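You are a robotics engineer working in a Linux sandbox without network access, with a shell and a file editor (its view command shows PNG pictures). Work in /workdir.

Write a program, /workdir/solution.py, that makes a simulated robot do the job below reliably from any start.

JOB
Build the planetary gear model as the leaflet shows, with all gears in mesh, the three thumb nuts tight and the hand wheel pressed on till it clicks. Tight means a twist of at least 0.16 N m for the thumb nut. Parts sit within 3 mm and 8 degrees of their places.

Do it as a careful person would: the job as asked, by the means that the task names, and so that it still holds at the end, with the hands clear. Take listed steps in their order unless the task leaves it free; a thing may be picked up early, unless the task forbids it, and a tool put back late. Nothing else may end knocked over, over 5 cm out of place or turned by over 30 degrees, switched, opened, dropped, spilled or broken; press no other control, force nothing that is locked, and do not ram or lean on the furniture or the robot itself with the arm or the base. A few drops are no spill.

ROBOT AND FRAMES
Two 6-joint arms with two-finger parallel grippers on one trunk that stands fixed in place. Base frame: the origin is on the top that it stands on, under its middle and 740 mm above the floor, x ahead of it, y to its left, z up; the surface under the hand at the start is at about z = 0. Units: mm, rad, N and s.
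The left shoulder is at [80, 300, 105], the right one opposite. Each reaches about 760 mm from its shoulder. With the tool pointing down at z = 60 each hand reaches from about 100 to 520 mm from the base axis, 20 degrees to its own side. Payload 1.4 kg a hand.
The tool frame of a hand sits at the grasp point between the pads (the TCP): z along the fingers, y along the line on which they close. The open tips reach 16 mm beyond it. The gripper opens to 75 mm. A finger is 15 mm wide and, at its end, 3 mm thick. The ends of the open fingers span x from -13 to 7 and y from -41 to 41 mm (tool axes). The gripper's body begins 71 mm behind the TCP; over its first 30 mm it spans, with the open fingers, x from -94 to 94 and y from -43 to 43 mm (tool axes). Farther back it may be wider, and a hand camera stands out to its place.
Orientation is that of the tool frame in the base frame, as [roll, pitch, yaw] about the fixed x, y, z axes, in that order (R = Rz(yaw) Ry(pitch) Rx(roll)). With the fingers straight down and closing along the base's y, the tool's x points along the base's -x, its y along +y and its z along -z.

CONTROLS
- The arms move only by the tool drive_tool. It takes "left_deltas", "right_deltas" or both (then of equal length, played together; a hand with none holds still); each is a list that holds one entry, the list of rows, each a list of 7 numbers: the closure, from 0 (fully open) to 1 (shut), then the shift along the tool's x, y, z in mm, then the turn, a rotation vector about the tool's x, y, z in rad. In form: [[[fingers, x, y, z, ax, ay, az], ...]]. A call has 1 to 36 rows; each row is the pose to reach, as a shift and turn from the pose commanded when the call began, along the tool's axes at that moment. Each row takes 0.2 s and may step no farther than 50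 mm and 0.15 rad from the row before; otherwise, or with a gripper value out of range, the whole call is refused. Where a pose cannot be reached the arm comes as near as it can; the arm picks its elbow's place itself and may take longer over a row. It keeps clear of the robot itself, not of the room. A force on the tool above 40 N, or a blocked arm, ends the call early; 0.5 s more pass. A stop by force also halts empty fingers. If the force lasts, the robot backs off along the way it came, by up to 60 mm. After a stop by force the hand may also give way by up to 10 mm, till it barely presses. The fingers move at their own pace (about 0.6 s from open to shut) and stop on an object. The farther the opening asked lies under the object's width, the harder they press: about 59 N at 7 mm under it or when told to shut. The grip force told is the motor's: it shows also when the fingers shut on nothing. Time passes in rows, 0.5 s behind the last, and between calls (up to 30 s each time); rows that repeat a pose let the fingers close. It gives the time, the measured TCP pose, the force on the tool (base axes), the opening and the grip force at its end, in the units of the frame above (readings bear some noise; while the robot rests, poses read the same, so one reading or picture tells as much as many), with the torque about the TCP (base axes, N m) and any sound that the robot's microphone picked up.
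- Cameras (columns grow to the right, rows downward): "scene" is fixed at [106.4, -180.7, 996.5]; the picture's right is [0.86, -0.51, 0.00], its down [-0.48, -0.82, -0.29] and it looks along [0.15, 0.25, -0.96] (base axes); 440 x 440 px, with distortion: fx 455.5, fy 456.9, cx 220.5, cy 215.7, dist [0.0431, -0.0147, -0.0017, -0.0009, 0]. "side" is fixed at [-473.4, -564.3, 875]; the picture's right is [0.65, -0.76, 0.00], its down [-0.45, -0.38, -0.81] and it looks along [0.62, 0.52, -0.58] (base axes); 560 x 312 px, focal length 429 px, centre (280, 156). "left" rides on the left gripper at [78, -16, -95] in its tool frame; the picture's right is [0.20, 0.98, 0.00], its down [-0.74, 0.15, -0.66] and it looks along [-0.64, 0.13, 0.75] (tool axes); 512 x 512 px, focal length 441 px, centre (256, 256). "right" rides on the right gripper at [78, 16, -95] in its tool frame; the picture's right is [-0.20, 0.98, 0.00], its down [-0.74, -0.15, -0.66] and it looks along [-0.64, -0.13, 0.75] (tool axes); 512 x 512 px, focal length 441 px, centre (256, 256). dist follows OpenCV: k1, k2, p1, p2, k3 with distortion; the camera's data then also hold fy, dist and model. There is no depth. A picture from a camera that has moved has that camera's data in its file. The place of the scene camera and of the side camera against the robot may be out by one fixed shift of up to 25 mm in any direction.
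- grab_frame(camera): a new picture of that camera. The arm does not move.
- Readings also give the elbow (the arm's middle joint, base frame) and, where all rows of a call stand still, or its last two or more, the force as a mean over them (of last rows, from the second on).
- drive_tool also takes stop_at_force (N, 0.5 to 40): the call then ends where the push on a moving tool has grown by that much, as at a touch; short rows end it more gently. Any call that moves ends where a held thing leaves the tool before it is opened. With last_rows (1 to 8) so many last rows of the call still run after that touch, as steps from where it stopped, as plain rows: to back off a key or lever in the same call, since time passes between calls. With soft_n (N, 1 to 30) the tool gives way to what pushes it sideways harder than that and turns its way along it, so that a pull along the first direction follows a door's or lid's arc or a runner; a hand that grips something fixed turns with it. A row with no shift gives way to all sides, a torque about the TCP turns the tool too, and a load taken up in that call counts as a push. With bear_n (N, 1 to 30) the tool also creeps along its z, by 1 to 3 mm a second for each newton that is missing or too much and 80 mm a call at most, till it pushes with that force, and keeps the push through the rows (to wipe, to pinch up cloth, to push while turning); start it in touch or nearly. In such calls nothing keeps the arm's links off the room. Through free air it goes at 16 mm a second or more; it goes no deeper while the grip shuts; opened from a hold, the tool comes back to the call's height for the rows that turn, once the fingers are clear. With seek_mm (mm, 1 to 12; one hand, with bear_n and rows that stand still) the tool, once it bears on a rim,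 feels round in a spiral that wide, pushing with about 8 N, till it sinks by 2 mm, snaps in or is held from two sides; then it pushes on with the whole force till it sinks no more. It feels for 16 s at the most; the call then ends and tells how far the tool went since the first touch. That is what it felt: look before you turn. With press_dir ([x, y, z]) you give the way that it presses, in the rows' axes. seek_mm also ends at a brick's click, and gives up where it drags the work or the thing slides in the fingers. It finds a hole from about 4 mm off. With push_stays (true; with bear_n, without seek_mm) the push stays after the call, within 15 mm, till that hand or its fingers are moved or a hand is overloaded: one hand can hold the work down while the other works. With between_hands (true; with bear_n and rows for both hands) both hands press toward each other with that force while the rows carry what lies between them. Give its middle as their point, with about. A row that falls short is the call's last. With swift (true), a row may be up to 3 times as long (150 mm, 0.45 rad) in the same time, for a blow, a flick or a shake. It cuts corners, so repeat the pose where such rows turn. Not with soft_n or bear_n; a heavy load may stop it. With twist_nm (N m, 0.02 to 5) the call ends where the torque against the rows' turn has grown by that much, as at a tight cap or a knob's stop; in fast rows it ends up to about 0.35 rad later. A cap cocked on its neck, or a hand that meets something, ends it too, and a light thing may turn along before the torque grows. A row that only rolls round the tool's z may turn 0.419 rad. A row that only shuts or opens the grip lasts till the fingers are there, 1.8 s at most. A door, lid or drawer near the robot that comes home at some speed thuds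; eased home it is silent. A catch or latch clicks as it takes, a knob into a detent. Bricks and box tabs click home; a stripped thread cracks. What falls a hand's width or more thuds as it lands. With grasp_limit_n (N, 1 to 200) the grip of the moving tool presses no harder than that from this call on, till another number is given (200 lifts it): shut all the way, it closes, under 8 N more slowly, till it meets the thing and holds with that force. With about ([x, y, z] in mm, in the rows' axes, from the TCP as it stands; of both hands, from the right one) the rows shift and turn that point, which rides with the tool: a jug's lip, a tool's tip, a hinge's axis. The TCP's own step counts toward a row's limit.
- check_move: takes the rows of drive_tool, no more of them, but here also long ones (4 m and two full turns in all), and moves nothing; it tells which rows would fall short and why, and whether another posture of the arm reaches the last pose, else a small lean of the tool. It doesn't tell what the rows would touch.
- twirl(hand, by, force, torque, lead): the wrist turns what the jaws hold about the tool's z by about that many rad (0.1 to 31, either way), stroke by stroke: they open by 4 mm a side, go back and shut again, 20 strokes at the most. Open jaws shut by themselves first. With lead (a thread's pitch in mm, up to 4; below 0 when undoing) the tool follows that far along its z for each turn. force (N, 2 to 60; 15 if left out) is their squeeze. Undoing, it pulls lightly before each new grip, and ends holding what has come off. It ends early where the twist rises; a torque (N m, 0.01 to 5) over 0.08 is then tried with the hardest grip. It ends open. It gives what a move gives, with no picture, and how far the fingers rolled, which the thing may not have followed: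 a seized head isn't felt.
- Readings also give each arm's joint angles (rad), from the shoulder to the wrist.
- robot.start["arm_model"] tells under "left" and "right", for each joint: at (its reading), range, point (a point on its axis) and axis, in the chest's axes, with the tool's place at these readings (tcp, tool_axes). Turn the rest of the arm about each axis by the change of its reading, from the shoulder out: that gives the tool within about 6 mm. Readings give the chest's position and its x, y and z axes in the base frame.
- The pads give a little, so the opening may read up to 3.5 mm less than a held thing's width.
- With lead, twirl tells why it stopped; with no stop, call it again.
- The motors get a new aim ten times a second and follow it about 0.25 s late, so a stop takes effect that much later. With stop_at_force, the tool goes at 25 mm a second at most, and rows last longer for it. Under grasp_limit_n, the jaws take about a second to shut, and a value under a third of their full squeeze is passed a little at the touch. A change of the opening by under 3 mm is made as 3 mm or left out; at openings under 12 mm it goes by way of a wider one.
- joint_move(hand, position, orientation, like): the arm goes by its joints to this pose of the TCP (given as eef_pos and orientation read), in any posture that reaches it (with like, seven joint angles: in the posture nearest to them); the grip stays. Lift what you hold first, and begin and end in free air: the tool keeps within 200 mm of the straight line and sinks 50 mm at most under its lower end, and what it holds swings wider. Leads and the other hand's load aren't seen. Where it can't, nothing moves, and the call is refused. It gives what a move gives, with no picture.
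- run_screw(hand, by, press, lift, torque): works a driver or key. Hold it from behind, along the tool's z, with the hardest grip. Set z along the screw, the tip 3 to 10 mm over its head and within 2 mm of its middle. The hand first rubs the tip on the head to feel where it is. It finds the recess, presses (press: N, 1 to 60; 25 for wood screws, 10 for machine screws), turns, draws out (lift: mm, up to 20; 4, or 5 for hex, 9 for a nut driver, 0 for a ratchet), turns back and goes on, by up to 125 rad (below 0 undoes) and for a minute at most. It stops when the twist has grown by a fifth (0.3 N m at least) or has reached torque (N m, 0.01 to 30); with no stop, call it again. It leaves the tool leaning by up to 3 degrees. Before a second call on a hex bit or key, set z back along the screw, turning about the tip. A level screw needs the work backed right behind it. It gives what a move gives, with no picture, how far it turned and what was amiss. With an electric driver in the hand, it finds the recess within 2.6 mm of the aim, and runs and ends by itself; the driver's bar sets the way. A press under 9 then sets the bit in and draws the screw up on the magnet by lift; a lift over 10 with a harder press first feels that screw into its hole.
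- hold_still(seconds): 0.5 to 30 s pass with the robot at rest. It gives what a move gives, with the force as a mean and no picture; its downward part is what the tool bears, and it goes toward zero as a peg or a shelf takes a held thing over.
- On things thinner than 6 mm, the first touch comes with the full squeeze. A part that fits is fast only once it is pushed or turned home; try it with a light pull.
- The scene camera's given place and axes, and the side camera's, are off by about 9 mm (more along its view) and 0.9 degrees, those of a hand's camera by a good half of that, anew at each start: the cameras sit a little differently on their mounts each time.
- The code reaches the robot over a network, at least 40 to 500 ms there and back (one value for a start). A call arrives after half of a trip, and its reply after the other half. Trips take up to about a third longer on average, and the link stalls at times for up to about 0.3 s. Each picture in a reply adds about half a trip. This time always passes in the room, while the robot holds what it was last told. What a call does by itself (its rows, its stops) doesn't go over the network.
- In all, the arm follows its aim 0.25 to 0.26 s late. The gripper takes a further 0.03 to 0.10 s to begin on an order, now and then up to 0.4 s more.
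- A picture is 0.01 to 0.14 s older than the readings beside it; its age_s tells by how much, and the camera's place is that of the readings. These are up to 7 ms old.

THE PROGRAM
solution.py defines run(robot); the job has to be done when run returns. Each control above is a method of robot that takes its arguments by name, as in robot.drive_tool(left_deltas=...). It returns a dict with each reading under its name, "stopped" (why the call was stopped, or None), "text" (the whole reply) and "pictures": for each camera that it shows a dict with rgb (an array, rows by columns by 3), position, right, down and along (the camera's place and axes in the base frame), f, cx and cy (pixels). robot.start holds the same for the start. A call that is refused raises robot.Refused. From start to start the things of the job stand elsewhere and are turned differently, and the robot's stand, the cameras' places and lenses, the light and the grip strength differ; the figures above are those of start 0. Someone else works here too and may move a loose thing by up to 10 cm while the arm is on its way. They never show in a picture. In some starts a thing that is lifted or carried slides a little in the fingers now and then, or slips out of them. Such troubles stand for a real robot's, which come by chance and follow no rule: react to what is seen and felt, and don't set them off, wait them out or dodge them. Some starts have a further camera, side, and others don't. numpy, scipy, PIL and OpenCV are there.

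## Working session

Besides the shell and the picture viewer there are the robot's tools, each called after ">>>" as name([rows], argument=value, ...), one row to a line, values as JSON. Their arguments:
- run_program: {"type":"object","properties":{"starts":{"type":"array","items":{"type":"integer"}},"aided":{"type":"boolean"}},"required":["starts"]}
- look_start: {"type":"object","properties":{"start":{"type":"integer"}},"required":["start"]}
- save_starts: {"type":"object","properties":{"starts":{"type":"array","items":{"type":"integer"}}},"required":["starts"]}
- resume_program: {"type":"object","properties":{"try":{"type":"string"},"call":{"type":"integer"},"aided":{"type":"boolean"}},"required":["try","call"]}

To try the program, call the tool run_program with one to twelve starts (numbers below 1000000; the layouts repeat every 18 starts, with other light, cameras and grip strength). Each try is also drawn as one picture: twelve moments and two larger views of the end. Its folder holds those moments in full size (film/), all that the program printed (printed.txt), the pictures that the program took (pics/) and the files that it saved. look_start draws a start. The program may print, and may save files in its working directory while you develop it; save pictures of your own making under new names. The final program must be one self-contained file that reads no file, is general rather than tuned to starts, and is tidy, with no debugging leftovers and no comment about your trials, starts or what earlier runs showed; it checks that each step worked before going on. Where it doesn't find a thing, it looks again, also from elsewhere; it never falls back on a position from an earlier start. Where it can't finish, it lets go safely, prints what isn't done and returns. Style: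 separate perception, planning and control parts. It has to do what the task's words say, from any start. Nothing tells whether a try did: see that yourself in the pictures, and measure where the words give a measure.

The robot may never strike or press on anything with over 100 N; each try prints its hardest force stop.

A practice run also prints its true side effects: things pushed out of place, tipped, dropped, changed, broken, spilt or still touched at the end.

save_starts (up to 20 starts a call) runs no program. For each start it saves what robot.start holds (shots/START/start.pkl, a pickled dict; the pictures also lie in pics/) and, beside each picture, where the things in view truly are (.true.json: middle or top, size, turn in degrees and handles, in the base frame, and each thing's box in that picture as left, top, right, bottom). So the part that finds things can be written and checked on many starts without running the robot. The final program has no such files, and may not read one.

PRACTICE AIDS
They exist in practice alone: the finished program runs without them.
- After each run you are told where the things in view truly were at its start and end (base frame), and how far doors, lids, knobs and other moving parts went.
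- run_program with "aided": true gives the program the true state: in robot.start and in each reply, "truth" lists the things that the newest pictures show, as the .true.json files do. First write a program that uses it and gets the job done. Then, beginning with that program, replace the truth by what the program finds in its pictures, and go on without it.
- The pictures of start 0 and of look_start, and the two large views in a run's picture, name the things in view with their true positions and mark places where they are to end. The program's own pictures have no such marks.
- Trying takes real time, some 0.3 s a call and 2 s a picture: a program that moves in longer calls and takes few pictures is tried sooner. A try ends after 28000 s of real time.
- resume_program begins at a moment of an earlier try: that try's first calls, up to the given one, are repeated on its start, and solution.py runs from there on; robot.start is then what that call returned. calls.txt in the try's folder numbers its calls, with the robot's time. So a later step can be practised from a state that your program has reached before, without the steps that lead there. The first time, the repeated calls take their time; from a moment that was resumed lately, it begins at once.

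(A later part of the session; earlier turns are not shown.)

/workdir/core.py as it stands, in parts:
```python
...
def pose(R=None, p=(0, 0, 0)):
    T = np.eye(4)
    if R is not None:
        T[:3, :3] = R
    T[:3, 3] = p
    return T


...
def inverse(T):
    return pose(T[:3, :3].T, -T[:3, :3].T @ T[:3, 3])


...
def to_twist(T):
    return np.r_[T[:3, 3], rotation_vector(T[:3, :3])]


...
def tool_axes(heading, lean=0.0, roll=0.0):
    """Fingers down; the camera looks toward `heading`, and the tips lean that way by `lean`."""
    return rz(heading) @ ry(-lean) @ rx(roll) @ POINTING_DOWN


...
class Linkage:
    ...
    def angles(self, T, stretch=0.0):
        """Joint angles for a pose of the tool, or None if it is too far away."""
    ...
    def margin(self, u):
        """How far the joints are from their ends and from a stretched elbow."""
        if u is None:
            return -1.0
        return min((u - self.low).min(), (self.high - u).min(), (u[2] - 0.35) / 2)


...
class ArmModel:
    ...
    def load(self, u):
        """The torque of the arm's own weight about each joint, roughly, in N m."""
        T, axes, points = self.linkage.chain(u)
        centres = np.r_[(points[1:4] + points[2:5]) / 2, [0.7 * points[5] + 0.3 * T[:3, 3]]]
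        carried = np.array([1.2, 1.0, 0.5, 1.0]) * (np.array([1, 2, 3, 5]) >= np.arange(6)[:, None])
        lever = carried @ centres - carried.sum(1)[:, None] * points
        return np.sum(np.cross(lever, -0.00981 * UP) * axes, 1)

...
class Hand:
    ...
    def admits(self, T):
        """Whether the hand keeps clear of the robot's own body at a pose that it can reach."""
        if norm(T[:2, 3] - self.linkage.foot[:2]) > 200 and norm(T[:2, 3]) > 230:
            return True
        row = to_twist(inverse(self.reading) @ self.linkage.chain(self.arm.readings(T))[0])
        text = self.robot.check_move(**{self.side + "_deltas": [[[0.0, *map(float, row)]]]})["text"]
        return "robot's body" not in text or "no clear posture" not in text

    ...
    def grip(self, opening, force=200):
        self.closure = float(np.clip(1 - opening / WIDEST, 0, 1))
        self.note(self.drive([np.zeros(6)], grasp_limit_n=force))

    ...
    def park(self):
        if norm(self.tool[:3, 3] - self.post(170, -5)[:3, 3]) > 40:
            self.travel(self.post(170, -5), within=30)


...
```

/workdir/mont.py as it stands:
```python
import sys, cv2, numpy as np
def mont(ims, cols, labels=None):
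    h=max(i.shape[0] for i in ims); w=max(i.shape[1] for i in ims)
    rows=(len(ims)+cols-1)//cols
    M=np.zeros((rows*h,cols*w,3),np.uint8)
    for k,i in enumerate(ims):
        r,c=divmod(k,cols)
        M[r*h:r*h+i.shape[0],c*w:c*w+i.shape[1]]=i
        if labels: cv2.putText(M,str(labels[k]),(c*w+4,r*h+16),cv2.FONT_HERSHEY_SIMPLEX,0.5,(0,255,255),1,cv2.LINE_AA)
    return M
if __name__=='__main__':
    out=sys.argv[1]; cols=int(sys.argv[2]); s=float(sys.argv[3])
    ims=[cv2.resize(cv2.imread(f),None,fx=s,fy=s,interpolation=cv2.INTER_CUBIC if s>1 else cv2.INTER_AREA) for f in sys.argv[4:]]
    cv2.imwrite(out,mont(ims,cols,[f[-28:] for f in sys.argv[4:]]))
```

```bash
cd /workdir && cat o13.py; cat o14.py; cat hooks.py; cat exp.py; cat off.py
```

```text
from off import *
y,c,side,T,AX,PT,U=pickle.load(open('self_all.pkl','rb'))
L=load('039_start84',129).hands; link={1:L[0].linkage,-1:L[1].linkage}
def finger_rows(m):
    rows=[]
    for up, back, thick in ((0, -7, 3), (8, -13, 4.3), (16, -19, 5.6), (28, -30, 7.6), (40, -41, 12.5), (53, -53, 18)):
        rows += [(7, 0, TIP - up), (7, thick, TIP - up), (back / 2, 0.7 * thick, TIP - up), (back, 0, TIP - up), (back, 3, TIP - up)]
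    return [(*r,m) for r in rows]
def hb(m,rail=True):
    F=np.array(finger_rows(m)+[(-7,11.5,-66,16),(-44,9.5,-70,15),(-79,.5,-67,22)])
    F=np.vstack([F*(1,s,1,1)+(0,s*37.5,0,0) for s in (1,-1)])
    B=[(84,18,-106,16),(84,-18,-106,16),(58,0,-115,20),(32,0,-123,22),(-46,0,-109,45),(-43,0,-165,39)]+[(x,yy,-89,18) for x in (-76,-44,-12) for yy in (-25,0,25)]*rail
    return np.r_[F,B]
def seg(P,a,b):
    d=b-a; return norm(P-a-np.clip((P-a)@d/(d@d),0,1)[:,None]*d,axis=1)
def own(l,u,H):
    T,axes,(foot,sh,el,kn,wr,_)=l.chain(u)
    P=np.r_[apply(T,H[:,:3]),[kn,wr+67*axes[4]+(kn-wr)/6]]; r=np.r_[H[:,3],50,40]
    g=foot*(1,1,0); q=np.maximum(np.abs(P-g)-(36,113,64),0)
    return (np.min([seg(P,g,g+60*UP)-47,norm(P-(foot+sh)/2,axis=1)-58,seg(P,sh,el)-36,seg(P,np.zeros(3),65*UP)-47,seg(P,np.array([-4.,0,98]),np.array([-201.,0,500]))-26,norm(q,axis=1)],0)-r).min()
for m,rail in ((0,0),(0,1),(2,1)):
    H=hb(m,rail); g=np.array([own(link[s],u,H) for s,u in zip(side,U)])
    print(m,rail,'bad',(~y).sum(),'bad with gap>0,3,6,10',[int((~y&(g>k)).sum()) for k in (0,3,6,10)],'ok with gap<0,-3,-6,-10',[int((y&(g<-k)).sum()) for k in (0,3,6,10)],'ok in 0..6',int((y&(g>0)&(g<6)).sum()))
H=hb(0,1); g=np.array([own(link[s],u,H) for s,u in zip(side,U)])
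import collections
def which(l,u):
    return int(np.argmin([own(l,u,H[k:k+1]) for k in range(len(H))]))
print(collections.Counter((tuple(H[which(link[side[i]],U[i])].round(0).tolist()),int(side[i])) for i in np.where(y&(g<-4))[0]))
print([(tuple(H[which(link[side[i]],U[i])].round(0).tolist()),int(side[i]),round(g[i])) for i in np.where(~y&(g>3))[0]])
import json,numpy as np,cv2
from mont import mont
from scipy.optimize import least_squares
from scipy.spatial.transform import Rotation
def cam(s,c):
    d=json.load(open(f'shots/{s}/pics/000_{c}.json')); t=json.load(open(f'shots/{s}/pics/000_{c}.true.json'))['things']
    K=np.array([[d['f'],0,d['cx']],[0,d.get('fy',d['f']),d['cy']],[0,0,1.]]); R0=np.array([d['right'],d['down'],d['along']]); p0=np.array(d['position']); D=np.array(d.get('dist',[0]*5),float)
    def proj(P,x): return cv2.projectPoints((np.array(P,float)-p0-x[:3])@R0.T,x[3:].copy(),np.zeros(3),K,D)[0][:,0]
    sm=[x for x in t if x['size'][0]<50]; P=[x['centre'] for x in sm]; uv=np.array([(np.array(x['box'][:2])+x['box'][2:])/2 for x in sm])
    x=least_squares(lambda x:np.r_[(proj(P,x)-uv).ravel(),x[:3]/15,x[3:]/.015],np.zeros(6),loss='soft_l1').x if len(sm)>3 else np.zeros(6)
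    return lambda P:proj(P,x)
B={0:(330,148),1:(321,35),2:(333,55),3:(315,44),4:(314,42),5:(324,37),6:(320,42),7:(261,139),8:(333,-54),9:(330,145),10:(313,142),11:(314,50),12:(286,198),13:(317,53),14:(312,-53),15:(267,207),16:(320,-55),17:(320,-53)}
if __name__=='__main__':
  ims=[]
  for s in range(18):
    im=cv2.imread(f'shots/{s}/pics/000_side.png'); im=cv2.resize(im,(560,312)) if im.shape[1]!=560 else im; pr=cam(s,'side'); b=np.r_[B[s],0]
    for P,col in (([(190,-210,0),(190,205,0),(340,205,268),(340,-210,268)],(0,0,255)),([(-380,-640,0),(420,-640,0)],(0,255,0)),([(400,410,117),(0,410,117),(0,700,117)],(255,0,255))):
        cv2.polylines(im,[pr(np.array(P)+b).astype(np.int32)],len(P)==4,col,1,cv2.LINE_AA)
    ims.append(im)
  cv2.imwrite('view/a.png',mont(ims,3,[str(s) for s in range(18)]))
import dev,resource,contextlib
from dev import *
def a_look(v,scout,hand,parts=None,shaded=None):
    it=[(t.shape,f.pose,(0,255,0)) for t,f in v.fits.items()]
    if not hand.load: overlay(v,it,'look')
    b=scout.scene.base
    if STAGE: log('look',hand.side,'jit',tw(from_twist(v.jitter)),'BASE %.2f'%b.scores.get(v.number,-1),' '.join('%s:%.2f'%(t.shape.name[:4],t.scores[v.number]) for t in scout.scene.parts if v.number in t.scores))
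wrapm(Scout,'look',after=a_look)
def a_held(f,scene,v,load):
    overlay(v,[(t.shape,g.pose,(0,255,0)) for t,g in v.fits.items()]+[(load.shape,f.pose,(255,0,255))],'held')
    log(' held %.2f seen %.2f'%(f.score,f.seen),tw(inverse(load.expected)@load.pose),'part in base',tw(inverse(scene.base.pose)@v.tool@load.pose))
wrapm(Scene,'fit_held',after=a_held)
def a_mounted(r,scene,v,shape,seat,*a,**k):
    if k.get('lift')==1.5 and k.get('turn'): return
    log(' mounted',shape.name,'%.2f seen %.2f'%(r[1].score,r[1].seen),tw(inverse(seat)@r[0]),'z %.2f'%r[0][2,3],'yaw %.1f'%np.degrees(wrap(yaw_of(r[0]),shape.period or 7)))
    if shape is NUT: overlay(v,[(t.shape,g.pose,(0,255,0)) for t,g in v.fits.items()]+[(shape,r[1].pose,(255,0,255))],'on_nut')
wrapm(Scene,'fit_mounted',after=a_mounted)
def a_pin(T,scene,v,shape,seat,top):
    f=scene.fit_mounted(v,shape,seat if T is None else T,turn=0.15,lift=1.5)[1]
    log(' ONPIN',shape.name,None if T is None else 'z %.2f (seat %.0f)'%(T[2,3],seat[2,3]),'%.2f seen %.2f'%(f.score,f.seen))
    overlay(v,[(t.shape,g.pose,(0,255,0)) for t,g in v.fits.items()]+[(shape,f.pose,(255,0,255))],'on_'+shape.name[:3])
wrapm(Scene,'find_on_pin',after=a_pin)
wrapm(Scene,'refind_base',after=lambda r,s,v,*a,**k:log('REFIND',r,k,tw(s.base.pose)))
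def save(job):
    for v in job.scene.map.views: v.picture.forget()
    dump(job,'state_%d.gz'%dev.R.n)
def usage(): u=resource.getrusage(resource.RUSAGE_SELF); return 't=%.0f cpu=%.0f real=%.0f mem=%d'%(dev.R.t,u.ru_utime+u.ru_stime,time.time()-T0,u.ru_maxrss/1024)
def b_advance(job,step): save(job); log('=====',step.name,'' if step.placed is None else 'placed z %.2f'%step.placed[2,3],usage())
wrapm(Job,'advance',before=b_advance)
def parts(s): return [where(t) for t in sorted(s.parts,key=lambda t:t.shape.name)]
def b_recover(job,step,place): save(job); log('##### recover',step.name,place,usage())
wrapm(Job,'recover',before=b_recover,after=lambda r,job,*a:log('##### recovered',*parts(job.scene)))
def a_survey(r,s):
    global STAGE; STAGE=1
    log('base',tw(s.scene.base.pose),'bench',s.scene.room.bench[:3,3]-s.scene.base.position,s.scene.room.doubt,'lacking',[x.name for x in s.lacking()],*parts(s.scene))
wrapm(Scout,'survey',after=a_survey)
wrapm(Scout,'search',before=lambda s,*a:log('search',a,[x.name for x in s.lacking()]))
wrapm(Scout,'confirm',before=lambda s,t:t and log('confirm',*map(where,t)),after=lambda r,s,t:t and log('  ->',*[where(p) for p in s.scene.parts if any(norm(p.position-q.position)<30 for q in t)]))
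def b_take(f,plan,thing): log('take',plan.hand.side,where(thing),'cost %.1f'%plan.cost,'RELAY %s'%plan.goal[:3,3] if plan.relay else '','tilt %.2f'%tilt_of(thing.pose@plan.grasp@pose(POINTING_DOWN)))
wrapm(Fitter,'take',before=b_take)
wrapm(Fitter,'set_down',before=lambda f,p:log('set_down',p.goal[:3,3],p.cost))
wrapm(Fitter,'turn_nut',after=lambda r,f,h,s,a,**k:log('  turn %.2f of %.2f'%(r,a[-1]),list(k),state(h),'z %.2f'%s.placed[2,3],'t=%.0f'%dev.R.t))
wrapm(Fitter,'snug',after=lambda r,*a:log('  SNUG',r,a[3:]))
def inbase(h): return [tw(inverse(JOB.scene.base.pose)@h.tool@h.load.pose)] if h.load else []
wrapm(Hand,'move',after=lambda r,h,*g,**k:log('  move',(h.tool[:3,3]-g[-1][:3,3]).round(1),'F',h.force,*inbase(h)))
wrapm(Hand,'press',after=lambda r,h,f,t:log('  press %d %.1fs'%(f,t),state(h),*inbase(h)))
wrapm(Hand,'grip',after=lambda r,h,o,**k:log('  grip %.1f'%o,k or '',state(h)))
_init=Trouble.__init__
def t_init(s,*a): _init(s,*a); log('TROUBLE',a,'<-',' '.join(f.name for f in traceback.extract_stack()[:-1] if f.filename.endswith('core.py')))
Trouble.__init__=t_init
STAGE=0; T0=time.time()
def run(robot):
    global JOB,STAGE
    import exp
    out=sys.stdout
    with open('log.txt','w') as f, contextlib.redirect_stdout(f):
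        JOB=begin(robot); STAGE=bool(JOB.scene.base)
        try: exp.run(JOB,int(os.getcwd().split('start')[-1].split('/')[0]))
        except Exception:
            traceback.print_exc(file=sys.stdout); print(traceback.format_exc()[-500:],file=out)
            for h in JOB.hands:
                with contextlib.suppress(Exception): h.frame()
        log('END',usage()); save(JOB)
    print('left:',len(JOB.steps),[s.name for s in JOB.steps[:1]],'troubles',sum(s.troubles for s in JOB.done+JOB.steps),usage())
from dev import *
import hooks,dev
def only(job,*keep):
    job.steps[:]=[s for s in job.steps if any(k in s.name for k in keep)]
def drops(*shapes):
    """practice the recovery: open the fingers once in mid-carry"""
    todo=list(shapes); f=Hand.drive
    def drive(h,rows,**o):
        if h.load and h.load.shape in todo and not o and traceback.extract_stack()[-3].name=='travel':
            todo.remove(h.load.shape); k=max(2,len(rows)//2); log('DROP',h.load.shape.name)
            R=[[h.closure if i<k-1 else 1-min(75,h.opening+14)/75,*map(float,r)] for i,r in enumerate(rows[:k+1])]; R+=[[1.0,*R[-1][1:]]]*4
            r=h.robot.drive_tool(**{h.side+'_deltas':[R]}); return r
        return f(h,rows,**o)
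    Hand.drive=drive
def topple(job,shape,lean=-.62):
    P=job.planner; o=[]
    for t in (t for t in job.scene.parts if t.shape is shape):
        P.refresh(t); o+=[(*p,h,t) for h in job.hands for p in itertools.islice(P.picks(h,t,.6,[]),1)]
    _,g,h,t=min(o,key=lambda x:x[0]); job.fitter.take(Plan(h,g,t.pose,0),t)
    for x in [x for x in job.scene.parts if x.shape is shape]: job.scene.discard(x)
    c=[]
    for a in np.arange(24)*PI/12:
        T=shape.centred(tool_axes(a,lean)@g[:3,:3].T,P.spare_place(shape,h)[:3,3]); T=shift(z=-min(shape.lowest(T),P.headroom(T@g,30,0)-2.5,apply(T@g,HAND_BODY)[:,2].min()-8))@T
        c.append((P.strain(h,T@g,(0,30))+P.crowding(T@g,30),a,T))
    c,a,T=min(c); log('topple',c,a,shape.lowest(T))
    job.fitter.set_down(Plan(h,g,T,0,True))
    for x in [x for x in job.scene.parts if x.shape is shape and tilt_of(x.pose)<.3 and norm(x.position-T[:3,3])>50]: job.scene.discard(x)
MODE=open('/workdir/mode.txt').read().split()
def run(job,start):
    try:
        if 'raw' in MODE: return exec(open('/workdir/case.py').read(),{**globals(),**locals()})
        if not job.scene.base: job.survey()
        if 'full' not in MODE: exec(open('/workdir/case.py').read(),{**globals(),**locals()})
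        job.build()
    except job.errors as e: log('STOPPED',repr(e)); traceback.print_exc(file=sys.stdout)
    job.stand_back()
"""offline: views from a run's pictures"""
from dev import *
import dev,json
class Refused(Exception): pass
class FR: start={}; Refused=Refused
dev.R=Rec(FR())
def load(run,n): return undump(f'/workdir/runs/{run}/state_{n}.gz')
def frames(run,side=None):
    out=[]
    for f in glob.glob(f'/workdir/runs/{run}/pics/*.png'):
        n,s=os.path.basename(f)[:-4].split('_')
        if s in ('left','right') and side in (None,s): out.append((int(n),s,f))
    return sorted(out)
def view(job,f,opening=75):
    side=f[:-4].split('_')[-1]; h=job.hands[side=='right']
    fr={k:np.array(v) if isinstance(v,list) else v for k,v in json.load(open(f[:-3]+'json')).items()}; fr['rgb']=cv2.imread(f)[:,:,::-1].copy()
    p=Picture(fr,h.arm.balance); p.mask_gripper(h.arm.mount,opening)
    return View(h.arm,h.linkage.angles(p.reported@inverse(nominal_mount(side))),np.zeros(6),p)
def draw(v,items,s=2,box=None):
    pic=v.picture; im=cv2.resize((255*(pic.rgb[:,:,::-1]/255.)**.7).astype(np.uint8),None,fx=s,fy=s,interpolation=cv2.INTER_CUBIC)
    for shape,T,col in items:
        for p in pic.project(apply(T,pic.visible(shape,T,spacing=5)[0][:,:3])): cv2.circle(im,tuple((((p+.5)*s-.5)*16).astype(int)),12,col,-1,cv2.LINE_AA,4)
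    if box is not None:
        c=(pic.project(box[0])*s).astype(int); r=box[1]*s; im=np.pad(im,((r,r),(r,r),(0,0)))[max(c[1],0):c[1]+2*r,max(c[0],0):c[0]+2*r]
    return im[::-1,::-1].copy()
def by_call(run):
    calls=[int(l.split()[0]) for l in open(f'/workdir/runs/{run}/calls.txt') if 'grab_frame' in l]
    fs=[f for n,s,f in frames(run) if n>0]
    return dict(zip(calls[::-1],fs[::-1])) if len(calls)>=len(fs) else (len(calls),len(fs))
def closeup(v,items,point,r=40,s=5):
    im=cv2.resize((255*(v.picture.rgb[:,:,::-1]/255.)**.75).astype(np.uint8),None,fx=s,fy=s,interpolation=cv2.INTER_CUBIC)
    for shape,T in items:
        for p in v.picture.project(apply(T,v.picture.visible(shape,T)[0][:,:3])): cv2.circle(im,tuple(((p+.5)*s).astype(int)),1,(0,255,0),-1)
    c=np.clip((v.picture.project(point)*s).astype(int),0,511*s); r*=s
    return np.pad(im,((r,r),(r,r),(0,0)))[c[1]:c[1]+2*r,c[0]:c[0]+2*r][::-1,::-1].copy()
```

```bash
cd /workdir && cat src/40*.py
```

```text
# ======================================================================
# Perception: one estimate of the arms' true kinematics and of where things lie
# ======================================================================

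class ArmModel:
    """An arm's linkage with the errors that its readings do not show."""

    SPREAD = dict(offset=[0.05] * 6, gain=[0.01] * 6, sag=[1e-6, 0.005, 0.005, 0.015, 0.02, 1e-6], play=[0.002] * 6,
                  stretch=[1.5] * 3, foot=[15, 15, 15, 0.007, 0.007], mount=[0.4, 0.3, 0.4, 0.002, 0.002, 0.002])
    SIGMA = np.concatenate(list(SPREAD.values()))
    MIDDLE = np.array([0.0, -1.0, 1.3, -0.3, 0.0, 0.0])
    PLAY = 0.0015

    def __init__(self, linkage, side, mount):
        self.linkage, self.side, self.seen_mount = linkage, side, mount
        self.balance = np.ones(3)       # gains that make grey things grey in its camera
        self.set(np.zeros(len(self.SIGMA)))

    def set(self, x):
        self.x = x
        parts = np.split(x * self.SIGMA, np.cumsum([len(v) for v in self.SPREAD.values()])[:-1])
        self.offset, self.gain, self.sag, self.play, self.stretch, foot, mount = parts
        self.stand = shift(*self.linkage.foot) @ from_twist(np.r_[foot, 0]) @ shift(*-self.linkage.foot)
        self.mount = self.seen_mount @ from_twist(mount)

    def load(self, u):
        """The torque of the arm's own weight about each joint, roughly, in N m."""
        T, axes, points = self.linkage.chain(u)
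        centres = np.r_[(points[1:4] + points[2:5]) / 2, [0.7 * points[5] + 0.3 * T[:3, 3]]]
        carried = np.array([1.2, 1.0, 0.5, 1.0]) * (np.array([1, 2, 3, 5]) >= np.arange(6)[:, None])
        lever = carried @ centres - carried.sum(1)[:, None] * points
        return np.sum(np.cross(lever, -0.00981 * UP) * axes, 1)

    def joint_error(self, u, slack, load):
        return self.offset + self.gain * (u - self.MIDDLE) + self.sag * load + self.play * slack

    def tool(self, u, slack):
        """The tool's true pose at these joint readings; `slack` (-1 to 1) tells which way each joint last moved."""
        return self.stand @ self.linkage.chain(u + self.joint_error(u, slack, self.load(u)), self.stretch)[0]

    def readings(self, T, slack=0.0):
        """The joint readings at which the tool is truly at T, or None."""
        true = u = self.linkage.angles(inverse(self.stand) @ T, self.stretch)
        if true is None:
            return None
        for _ in range(2):
            u = true - self.joint_error(u, slack, self.load(u))
        return u

    def camera(self, u, slack, load):
        """The camera's pose, and how the errors move it (as twists in the world's frame)."""
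        T, axes, points = self.linkage.chain(u + self.joint_error(u, slack, load), self.stretch)
        C = self.stand @ T @ self.mount
        joints = np.c_[np.cross(points, axes), axes].T
        links = np.diff(points[1:5], axis=0)
        arm = np.c_[joints, joints * (u - self.MIDDLE), joints * load, joints * slack,
                    np.c_[links / norm(links, axis=1)[:, None], np.zeros((3, 3))].T]
        J = np.c_[adjoint(self.stand) @ arm, adjoint(shift(*self.linkage.foot))[:, :5], adjoint(C)]
        return C, J * self.SIGMA


@dataclass(eq=False)
class Thing:
    shape: Shape
    pose: np.ndarray
    level: float = None     # the height of what it lies flat on, if that is known
    scores: dict = field(default_factory=dict)

    @property
    def position(self):
        return self.pose[:3, 3]


@dataclass(eq=False)
class View:
    """One picture: the arm's state, what was fitted in it, and the error that is the picture's own."""
    arm: ArmModel
    u: np.ndarray
    slack: np.ndarray
    picture: Picture
    fits: dict = field(default_factory=dict)
    jitter: np.ndarray = field(default_factory=lambda: np.zeros(6))
    number: object = field(default_factory=object)

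    @property
    def tool(self):
        return self.arm.tool(self.u, self.slack) @ from_twist(self.jitter)

    @property
    def camera(self):
        return self.tool @ self.arm.mount


class Map:
    """Least-squares estimate over all views. Older views are folded into a Gaussian prior."""

    JITTER = information(0.35, 0.35, 0.35, 0.0018, 0.0018, 0.0018)
    FLOOR = np.diag([0.05, 0.05, 0.05, 0.002, 0.002, 0.002]) ** 2

    def __init__(self, arms):
        self.arms, self.things, self.views = list(arms), [], []
        size = len(self.arms) * len(ArmModel.SIGMA)
        self.H, self.b, self.covariance = np.eye(size), np.zeros(size), np.eye(size)
        self.anchors = {}

    def columns(self, item):
        n = len(ArmModel.SIGMA)
        if isinstance(item, ArmModel):
            return n * self.arms.index(item) + np.arange(n)
        return n * len(self.arms) + 6 * self.things.index(item) + np.arange(6)

    def add(self, shape, T, spread=(30, 30, 30, 0.5, 0.5, 0.5)):
        thing = Thing(shape, T, shape.levels[0] if isinstance(shape, Base) else None)
        self.things.append(thing)
        self.anchors[thing] = T
        self.H, self.b, self.covariance = np.pad(self.H, (0, 6)), np.pad(self.b, (0, 6)), np.pad(self.covariance, (0, 6))
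        self.H[-6:, -6:], self.covariance[-6:, -6:] = information(*spread), np.diag(np.square(spread))
        return thing

    def remove(self, thing):
        """Drops a thing, but keeps what it has told about the arms."""
        if any(thing in view.fits for view in self.views):
            self.fold()
        out = self.columns(thing)
        self.add_rest(thing, self.H, self.b, self.state()[out])
        keep = np.setdiff1d(np.arange(len(self.b)), out)
        gain = self.H[np.ix_(keep, out)] @ np.linalg.inv(self.H[np.ix_(out, out)])
        self.H, self.b = self.H[np.ix_(keep, keep)] - gain @ self.H[np.ix_(out, keep)], self.b[keep] - gain @ self.b[out]
        self.covariance = self.covariance[np.ix_(keep, keep)]
        self.things.remove(thing)
        del self.anchors[thing]

    def state(self):
        return np.concatenate([arm.x for arm in self.arms] + [to_twist(inverse(self.anchors[t]) @ t.pose) for t in self.things])

    def add_rest(self, thing, H, b, at=np.zeros(6)):
        """Adds the belief that a thing lies flat on its level; `at` is the state in which it has its present pose."""
        if thing.level is not None:
            R = thing.pose[:3, :3]
            J = np.zeros((3, 6))
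            J[0, :3], J[1:, 3:] = R[2] / 0.25, -(R @ skew(UP))[:2] / 0.002
            miss = np.r_[(thing.level - thing.position[2]) / 0.25, -R[:2, 2] / 0.002]
            c = self.columns(thing)
            H[np.ix_(c, c)] += J.T @ J
            b[c] += J.T @ (miss + J @ at)

    def choose_levels(self, H, b):
        """Decides from the pictures alone which parts lie flat, and on what."""
        covariance = np.linalg.inv(H)
        step = covariance @ b
        for thing in (t for t in self.things if not isinstance(t.shape, Base)):
            c = self.columns(thing)
            T = thing.pose @ from_twist(step[c])
            doubt = np.sqrt(np.diag(covariance)[c])
            level = min(thing.shape.levels, key=lambda z: abs(z - T[2, 3]))
            flat = doubt[2] < 1.3 and abs(level - T[2, 3]) < 2 and tilt_of(T) < 0.035 + 2 * min(norm(doubt[3:5]), 0.025)
            thing.level = level if flat else None

    def equations(self, view):
        """The normal equations of a view: over its jitter, then its arm and its things."""
        C, arm = view.arm.camera(view.u, view.slack, view.arm.load(view.u))
        moves = np.c_[adjoint(C @ inverse(view.arm.mount)), arm]
        C = view.camera
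        n = moves.shape[1]
        H, b = np.zeros((n + 6 * len(view.fits),) * 2), np.zeros(n + 6 * len(view.fits))
        for k, (thing, fit) in enumerate(view.fits.items()):
            soften = np.linalg.inv(np.eye(6) + fit.H @ self.FLOOR)
            Hk, bk = soften @ fit.H, soften @ fit.b
            error = to_twist(inverse(fit.pose) @ inverse(C) @ thing.pose)
            weight = 1 / np.sqrt(1 + error @ Hk @ error / 30)
            J = np.c_[-adjoint(inverse(thing.pose)) @ moves, np.eye(6)]
            c = np.r_[:n, n + 6 * k:n + 6 * k + 6]
            H[np.ix_(c, c)] += weight * J.T @ Hk @ J
            b[c] += weight * J.T @ (bk - Hk @ error)
        weight = 1 / (1 + view.jitter @ self.JITTER @ view.jitter / 50)
        H[:6, :6] += weight * self.JITTER
        b[:6] -= weight * self.JITTER @ view.jitter
        own = np.linalg.solve(H[:6, :6], np.c_[H[:6, 6:], b[:6]])
        columns = np.concatenate([self.columns(item) for item in [view.arm, *view.fits]])
        return columns, H[6:, 6:] - H[6:, :6] @ own[:, :-1], b[6:] - H[6:, :6] @ own[:, -1], own

    def solve(self, rounds=2):
        for _ in range(rounds):
            H, b = self.H.copy(), self.b - self.H @ self.state()
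            parts = [self.equations(view) for view in self.views]
            for c, Hv, bv, _ in parts:
                H[np.ix_(c, c)] += Hv
                b[c] += bv
            for thing in (t for t in self.things if isinstance(t.shape, Base)):
                self.add_rest(thing, H, b)
            self.choose_levels(H, b)
            for thing in (t for t in self.things if not isinstance(t.shape, Base)):
                self.add_rest(thing, H, b)
            step = np.linalg.solve(H, b)
            for arm in self.arms:
                arm.set(arm.x + step[self.columns(arm)])
            for thing in self.things:
                thing.pose = thing.pose @ from_twist(step[self.columns(thing)])
            for view, (c, _, _, own) in zip(self.views, parts):
                view.jitter = view.jitter + own[:, -1] - own[:, :-1] @ step[c]
        self.covariance = np.linalg.inv(H)

    def fold(self):
        """Moves all open views into the prior."""
        self.b = self.b - self.H @ self.state()
        self.anchors = {thing: thing.pose for thing in self.things}
        for c, Hv, bv, _ in map(self.equations, self.views):
            self.H[np.ix_(c, c)] += Hv
            self.b[c] += bv
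        self.b += self.H @ self.state()
        self.views = []

    def doubt(self, view, thing):
        """Covariance of a thing's pose against a view's camera, in the thing's frame."""
        C, arm = view.arm.camera(view.u, view.slack, view.arm.load(view.u))
        back = adjoint(inverse(thing.pose))
        J, K = np.c_[-back @ arm, np.eye(6)], back @ adjoint(C @ inverse(view.arm.mount))
        c = np.r_[self.columns(view.arm), self.columns(thing)]
        return J @ self.covariance[np.ix_(c, c)] @ J.T + K @ np.linalg.inv(self.JITTER) @ K.T
```

```bash
cd /workdir && sed -i "s/sm=\[x for x in t if x\['size'\]\[0\]<50\]/sm=[x for x in t if x['size'][0]<50 and 'box' in x]/" o14.py && python3 o14.py && ls shots/ | head -30 && python3 -c "
import json
for s in (0,12):
    t=json.load(open(f'shots/{s}/pics/000_side.true.json'))['things']
    for x in t: print(s,x['name'],x['centre'],x['size'])
" | head -70
```

```text
0
1
10
11
12
13
14
15
16
17
2
3
4
5
6
7
8
9
0 slate gear base [330.0, 148.0, 38.0] [150.0, 150.0, 76.0]
0 gear spacer [280.0, -5.0, 10.0] [18.0, 18.0, 8.0]
0 gear spacer [280.0, -65.0, 10.0] [18.0, 18.0, 8.0]
0 gear spacer [280.0, -125.0, 10.0] [18.0, 18.0, 8.0]
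0 gear spacer [280.0, -185.0, 10.0] [18.0, 18.0, 8.0]
0 planet bearing [338.0, -5.0, 18.0] [22.0, 22.0, 7.0]
0 pillar sleeve [396.0, -5.0, 15.0] [13.0, 13.0, 18.0]
0 planet bearing [338.0, -65.0, 18.0] [22.0, 22.0, 7.0]
0 planet gear [292.0, 421.0, 12.0] [41.0, 41.0, 12.0]
0 pillar sleeve [396.0, -65.0, 15.0] [13.0, 13.0, 18.0]
0 planet bearing [338.0, -125.0, 18.0] [22.0, 22.0, 7.0]
0 planet gear [292.0, 349.0, 12.0] [41.0, 41.0, 12.0]
0 pillar sleeve [396.0, -125.0, 15.0] [13.0, 13.0, 18.0]
0 sun gear [220.0, 368.0, 26.0] [41.0, 41.0, 46.0]
0 ring gear [420.0, 443.0, 16.0] [132.0, 132.0, 20.0]
0 gear bridge [425.0, 307.0, 23.0] [84.0, 73.0, 6.0]
12 slate gear base [286.0, 198.0, 38.0] [150.0, 150.0, 76.0]
12 gear spacer [428.0, -185.0, 8.0] [18.0, 18.0, 8.0]
12 gear spacer [230.0, -15.0, 10.0] [18.0, 18.0, 8.0]
12 gear spacer [230.0, -75.0, 10.0] [18.0, 18.0, 8.0]
12 gear spacer [48.0, -154.0, 4.0] [18.0, 18.0, 8.0]
12 planet bearing [288.0, 45.0, 18.0] [22.0, 22.0, 7.0]
12 planet gear [262.0, 572.0, 12.0] [41.0, 41.0, 12.0]
12 planet bearing [288.0, -15.0, 18.0] [22.0, 22.0, 7.0]
12 planet gear [242.0, 471.0, 12.0] [41.0, 41.0, 12.0]
12 pillar sleeve [346.0, -15.0, 15.0] [13.0, 13.0, 18.0]
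12 planet bearing [288.0, -75.0, 18.0] [22.0, 22.0, 7.0]
12 planet gear [242.0, 399.0, 12.0] [41.0, 41.0, 12.0]
12 pillar sleeve [346.0, -75.0, 15.0] [13.0, 13.0, 18.0]
12 sun gear [159.0, 388.0, 23.0] [41.0, 41.0, 46.0]
12 ring gear [427.0, 499.0, 16.0] [132.0, 132.0, 20.0]
12 gear bridge [375.0, 357.0, 23.0] [84.0, 73.0, 6.0]
```

View /workdir/view/a.png

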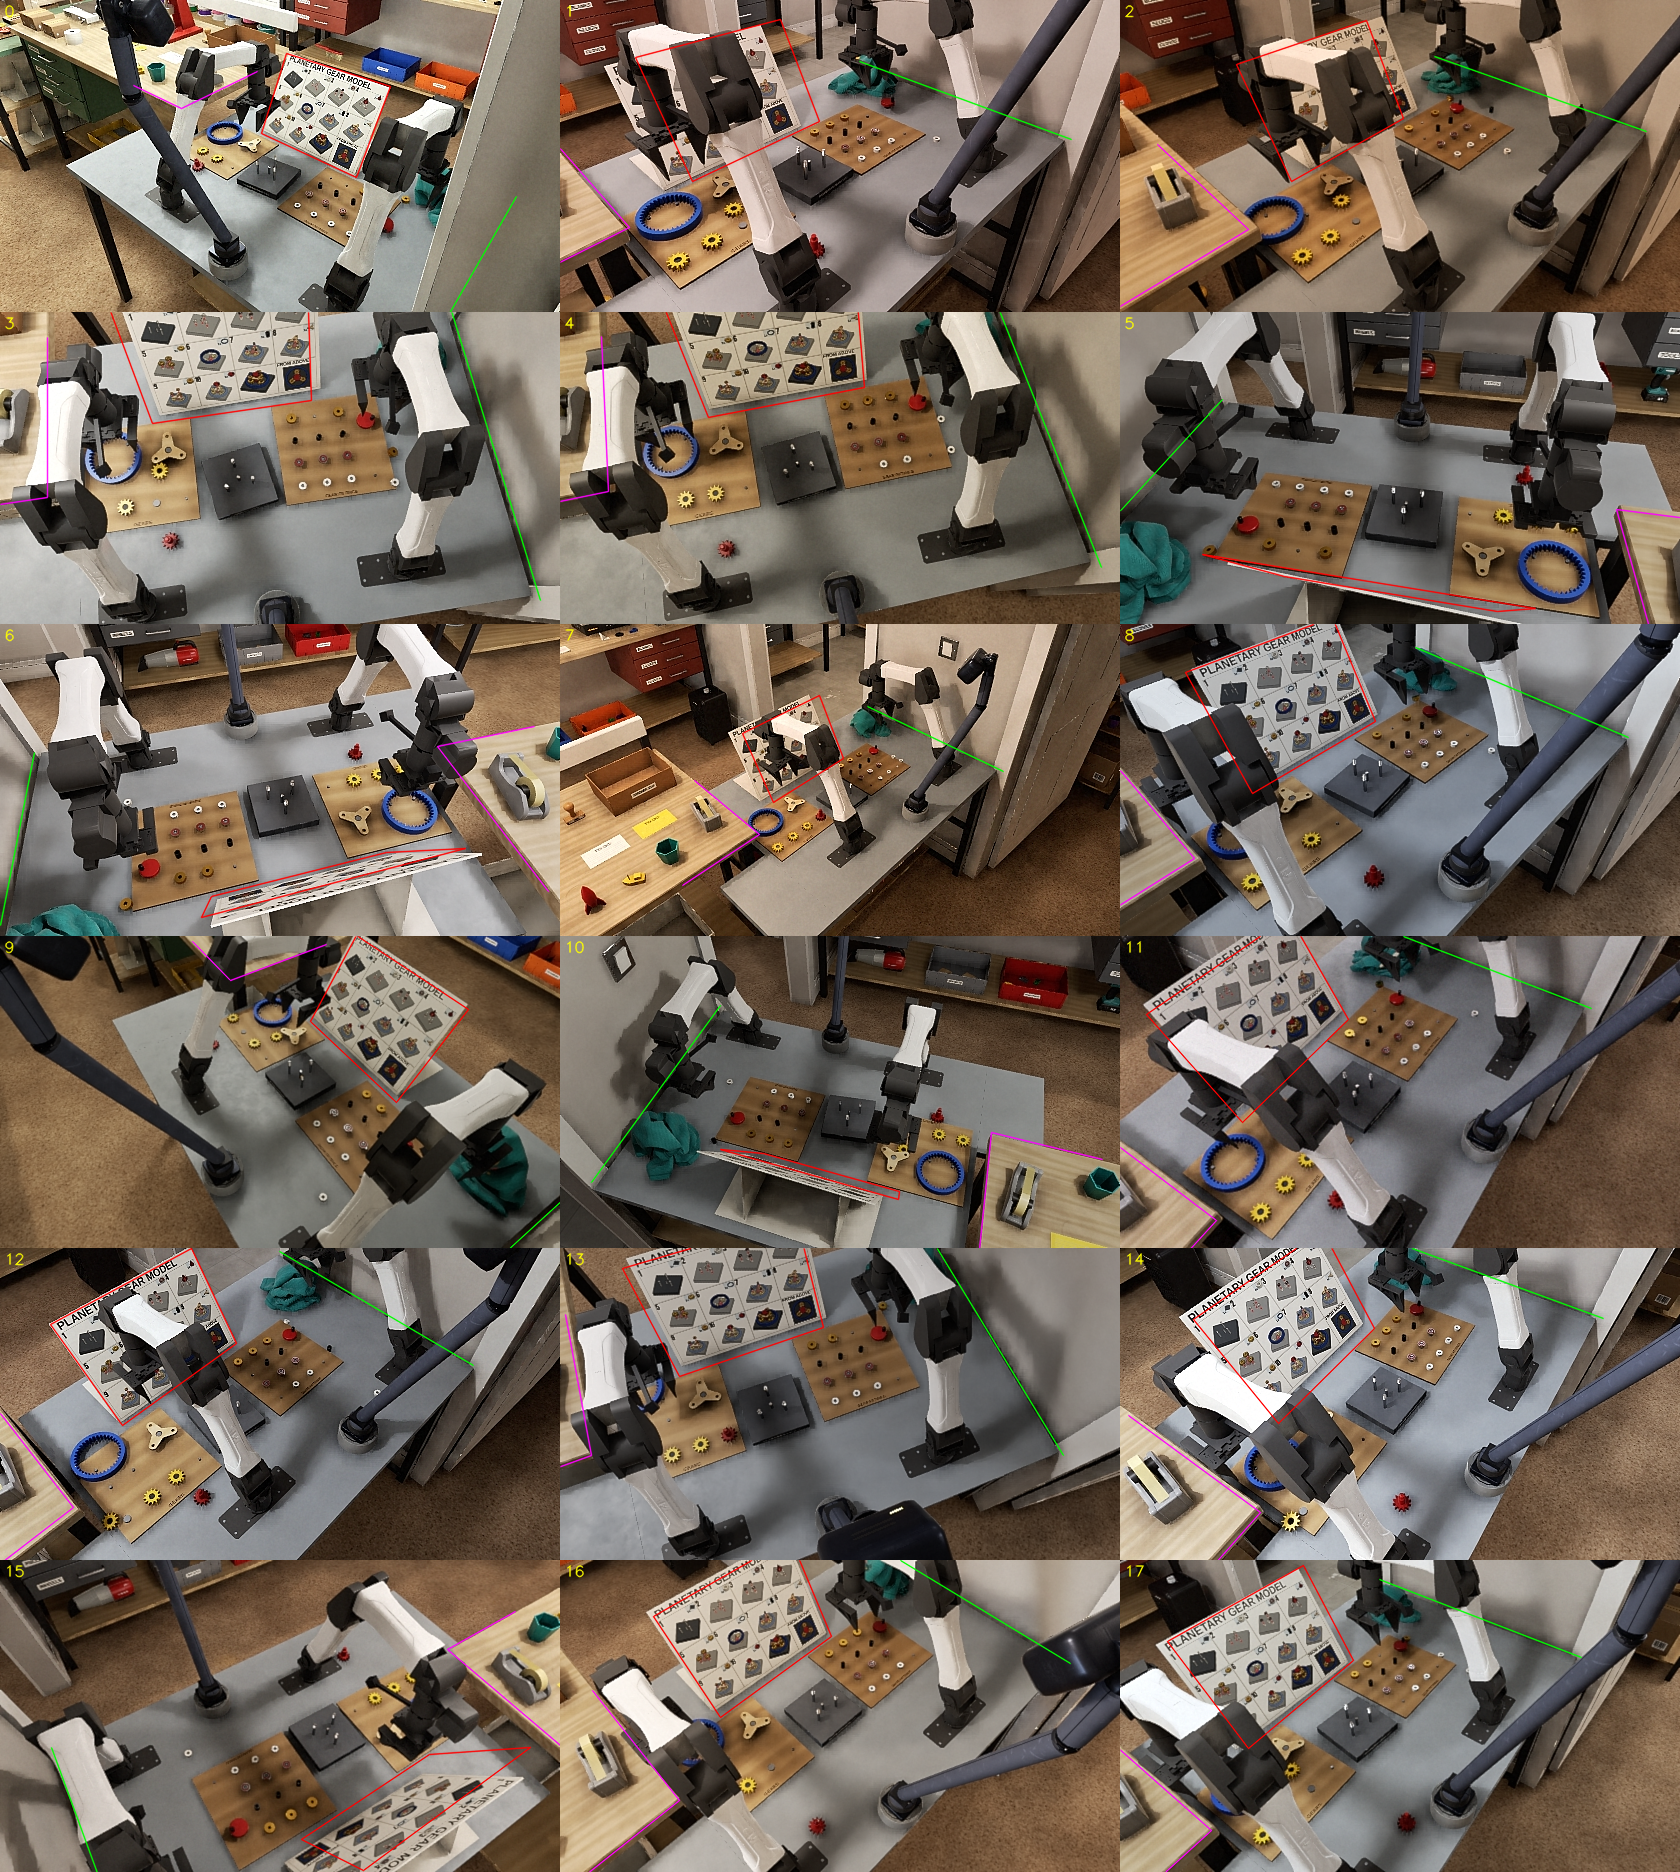

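```bash
cd /workdir && cat case.py | head -40; cat resume.txt; grep -n "def on_finger" -A8 src/*.py; grep -n "^TIP" src/*.py; cat dev.py | head -80
```

```text
h=job.hands[start%2]; rng=np.random.default_rng(start); out=[]
job.hands[1-start%2].park(); h.park()
while len(out)<900:
    near=start%4>=2
    ang=h.inward*rng.uniform(*( (0.7,2.2) if near else (-0.2,0.5)))
    reach=rng.uniform(*((110,330) if near else (40,260))); z=rng.uniform(0,150)
    R=tool_axes(ang+rng.uniform(-2,2),rng.uniform(-.75,.75)*(rng.random()<.7),rng.uniform(-.3,.3)*(rng.random()<.3))
    T=pose(R,(*(h.linkage.foot+reach*ray(ang))[:2],z)); u=h.linkage.angles(T)
    if h.linkage.margin(u)<.03: continue
    c=float(rng.choice([0,.7]))
    row=to_twist(inverse(h.reading)@T)
    t=h.robot.check_move(**{h.side+'_deltas':[[[c,*map(float,row)]]]})['text']
    out.append((h.side,u,c,t))
pickle.dump((out,h.linkage),open('self.pkl','wb'))
/workdir/runs/036_start65/state_141.gz
src/20_shapes.py:317:def on_finger(points, side, opening):
src/20_shapes.py-318-    return np.asarray(points, float) * (1, side, 1) + (0, side * opening / 2, 0)
src/20_shapes.py-319-
src/20_shapes.py-320-
src/20_shapes.py-321-class Fingers(Shape):
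src/20_shapes.py-322-    dark = True
src/20_shapes.py-323-
src/20_shapes.py-324-    def __init__(self, opening):
src/20_shapes.py-325-        self.opening = opening
src/20_shapes.py:314:TIP = 16.0
"""dev wrapper: logging, overlays, checkpoints"""
import sys,os,pickle,time,glob,gzip,traceback
sys.path.insert(0,'/workdir')
import core
from core import *
np.set_printoptions(precision=2,suppress=True,linewidth=220)
SH={s.name:s for s in LOOKS}
class Rec:
    def __init__(s,robot,n=0): s.robot,s.n,s.start,s.Refused,s.t=robot,n,robot.start,robot.Refused,0; s.truth=None; s.seen=set()
    def __getattr__(s,name):
        f=getattr(s.robot,name)
        def g(**k):
            s.n+=1; r=f(**k); s.t=r.get('time',s.t); s.truth=r.get('truth') or s.truth
            if r.get('stopped') or any('out of reach' in x for x in r): log('!!',name,r.get('stopped'),[x for x in r if 'out of reach' in x])
            if name!='check_move':
                odd=[l for l in r['text'].split('\n') if l.strip() and not l.startswith(('time','left_','right_','chest','left joints','right joints','taken'))]
                new=[l for l in odd if l[:14] not in s.seen or any(w in l.lower() for w in ('sound','heard','click','thud','crack'))]
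                s.seen|={l[:14] for l in odd}
                if new: log('TEXT',name,new,[x for x in r if not x.startswith(('left_','right_','chest'))])
            return r
        return g
R=None
def log(*a): print('[%d]'%(R.n if R else 0),*a,flush=True)
class P(pickle.Pickler):
    def persistent_id(s,o):
        if isinstance(o,Rec): return 'robot'
        if isinstance(o,Shape) and o.name in SH: return o.name
class U(pickle.Unpickler):
    def persistent_load(s,i): return R if i=='robot' else SH[i]
    def find_class(s,m,n): return R.Refused if n=='Refused' else super().find_class(m,n)
def dump(o,f):
    with gzip.open(f,'wb',1) as g: P(g).dump(o)
def undump(f):
    with gzip.open(f,'rb') as g: return U(g).load()
def overlay(view,items,tag):
    pic=view.picture; s=2
    im=cv2.resize((255*(pic.rgb[:,:,::-1]/255.)**.7).astype(np.uint8),None,fx=s,fy=s,interpolation=cv2.INTER_CUBIC)
    for k,(shape,T,col) in enumerate(items):
        E=pic.visible(shape,T,[(a,b) for j,(a,b,_) in enumerate(items) if j!=k])[0]
        for p in pic.project(apply(T,E[:,:3])): cv2.circle(im,tuple((((p+.5)*s-.5)*16).astype(int)),12,col,-1,cv2.LINE_AA,4)
    os.makedirs('ov',exist_ok=True); cv2.imwrite('ov/%04d_%s.jpg'%(R.n,tag),im[::-1,::-1])
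def wrapm(cls,name,before=None,after=None):
    f=getattr(cls,name)
    def g(*a,**k):
        if before: before(*a,**k)
        r=f(*a,**k)
        if after: after(r,*a,**k)
        return r
    setattr(cls,name,g)
def tw(T): x=to_twist(T); return '(%.2f %.2f %.2f | %.1f %.1f %.1f)'%(*x[:3],*np.degrees(x[3:]))
def where(t): return '%s(%.0f,%.0f,%.1f t%.0f|%.2f/%d)'%(t.shape.name[:7],*t.position,np.degrees(tilt_of(t.pose)),trust(t),len(t.scores))
def state(h): return 'F%s T%s w%.1f'%(h.force,h.torque,h.opening)
def begin(robot):
    global R
    R=Rec(robot); job=None
    if 'arm_model' not in robot.start or robot.start['time']>0:
        f=open('/workdir/resume.txt').read().strip(); R.n=int(f.split('_')[-1].split('.')[0]); job=undump(f)
        log('resumed',f)
    return job or Job(R)
```

```bash
cd /workdir && cat > case.py <<'EOF'
src=open('/workdir/o13.py').read()
ns=dict(globals()); exec(src[src.index('def finger_rows'):src.index('for m,rail')],ns)
h=job.hands[1]; rng=np.random.default_rng(1); job.hands[0].park(); h.park()
H=ns['hb'](0,1); H=H[~((H[:,0]==84)&(H[:,1]<0))]; N=H.copy(); k=66; N[:k,1]-=np.sign(N[:k,1])*(37.5-14)
P=[]
while len(P)<40:
    ang=h.inward*rng.uniform(0,1.8); reach=rng.uniform(60,200); z=rng.uniform(5,80)
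    T=pose(tool_axes(ang+rng.uniform(-2,2),rng.uniform(-.4,.4)),(*(h.linkage.foot+reach*ray(ang))[:2],z)); u=h.linkage.angles(T)
    if h.linkage.margin(u)>.03 and ns['own'](h.linkage,u,H)<-6 and ns['own'](h.linkage,u,N)>5: P.append(T)
def test(c): return sum("robot's body" in t for t in [h.robot.check_move(**{h.side+'_deltas':[[[c,*map(float,to_twist(inverse(h.reading)@T))]]]})['text'] for T in P])
log('open now, row open',test(0.0),'row shut',test(.63))
h.grip(28)
log('shut now, row open',test(0.0),'row shut',test(.63))
EOF
cat mode.txt
```

```text
raw
```

>>> run_program(starts=[2])

```text
start 2: the program ran to its end; ended at 16 s after 163 calls; force stops 0; side effects: none; picture: runs/042_start2/film.png
truly, at the start (base frame, mm): slate gear base middle [333.0, 55.0, 38.0], turned -89.0 degrees; gear spacer middle [280.0, -105.0, 10.0], turned -90.0 degrees; gear spacer middle [280.0, -165.0, 10.0], turned -90.0 degrees; gear spacer middle [280.0, -225.0, 10.0], turned -90.0 degrees; gear spacer middle [194.0, -216.0, 4.0], turned 109.0 degrees; planet bearing middle [338.0, -105.0, 18.0], turned -90.0 degrees; planet gear middle [292.0, 393.0, 12.0], turned -90.0 degrees; pillar sleeve middle [347.0, -371.0, 9.0], turned 65.0 degrees; planet bearing middle [338.0, -165.0, 18.0], turned -90.0 degrees; planet gear middle [292.0, 321.0, 12.0], turned -90.0 degrees; pillar sleeve middle [396.0, -165.0, 15.0], turned -90.0 degrees; planet bearing middle [338.0, -225.0, 18.0], turned -90.0 degrees; planet gear middle [361.0, 232.0, 12.0], turned 88.0 degrees; pillar sleeve middle [396.0, -225.0, 15.0], turned -90.0 degrees; sun gear middle [163.0, 220.0, 23.0], turned -45.0 degrees; ring gear middle [423.0, 374.0, 16.0], turned 125.0 degrees
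truly, at the end (base frame, mm): slate gear base middle [333.0, 55.0, 38.0], turned -89.0 degrees; gear spacer middle [280.0, -105.0, 10.0], turned -90.0 degrees; gear spacer middle [280.0, -165.0, 10.0], turned -90.0 degrees; gear spacer middle [280.0, -225.0, 10.0], turned -90.0 degrees; gear spacer middle [194.0, -216.0, 4.0], turned 109.0 degrees; planet bearing middle [338.0, -105.0, 18.0], turned -90.0 degrees; planet gear middle [292.0, 393.0, 12.0], turned -90.0 degrees; pillar sleeve middle [347.0, -371.0, 9.0], turned 65.0 degrees; planet bearing middle [338.0, -165.0, 18.0], turned -90.0 degrees; planet gear middle [292.0, 321.0, 12.0], turned -90.0 degrees; pillar sleeve middle [396.0, -165.0, 15.0], turned -90.0 degrees; planet bearing middle [338.0, -225.0, 18.0], turned -90.0 degrees; planet gear middle [361.0, 232.0, 12.0], turned 88.0 degrees; pillar sleeve middle [396.0, -225.0, 15.0], turned -90.0 degrees; sun gear middle [163.0, 220.0, 23.0], turned -45.0 degrees; ring gear middle [423.0, 374.0, 16.0], turned 125.0 degrees
left: 20 ['spacer on the centre pin'] troubles 0 t=10 cpu=1 real=22 mem=114
```

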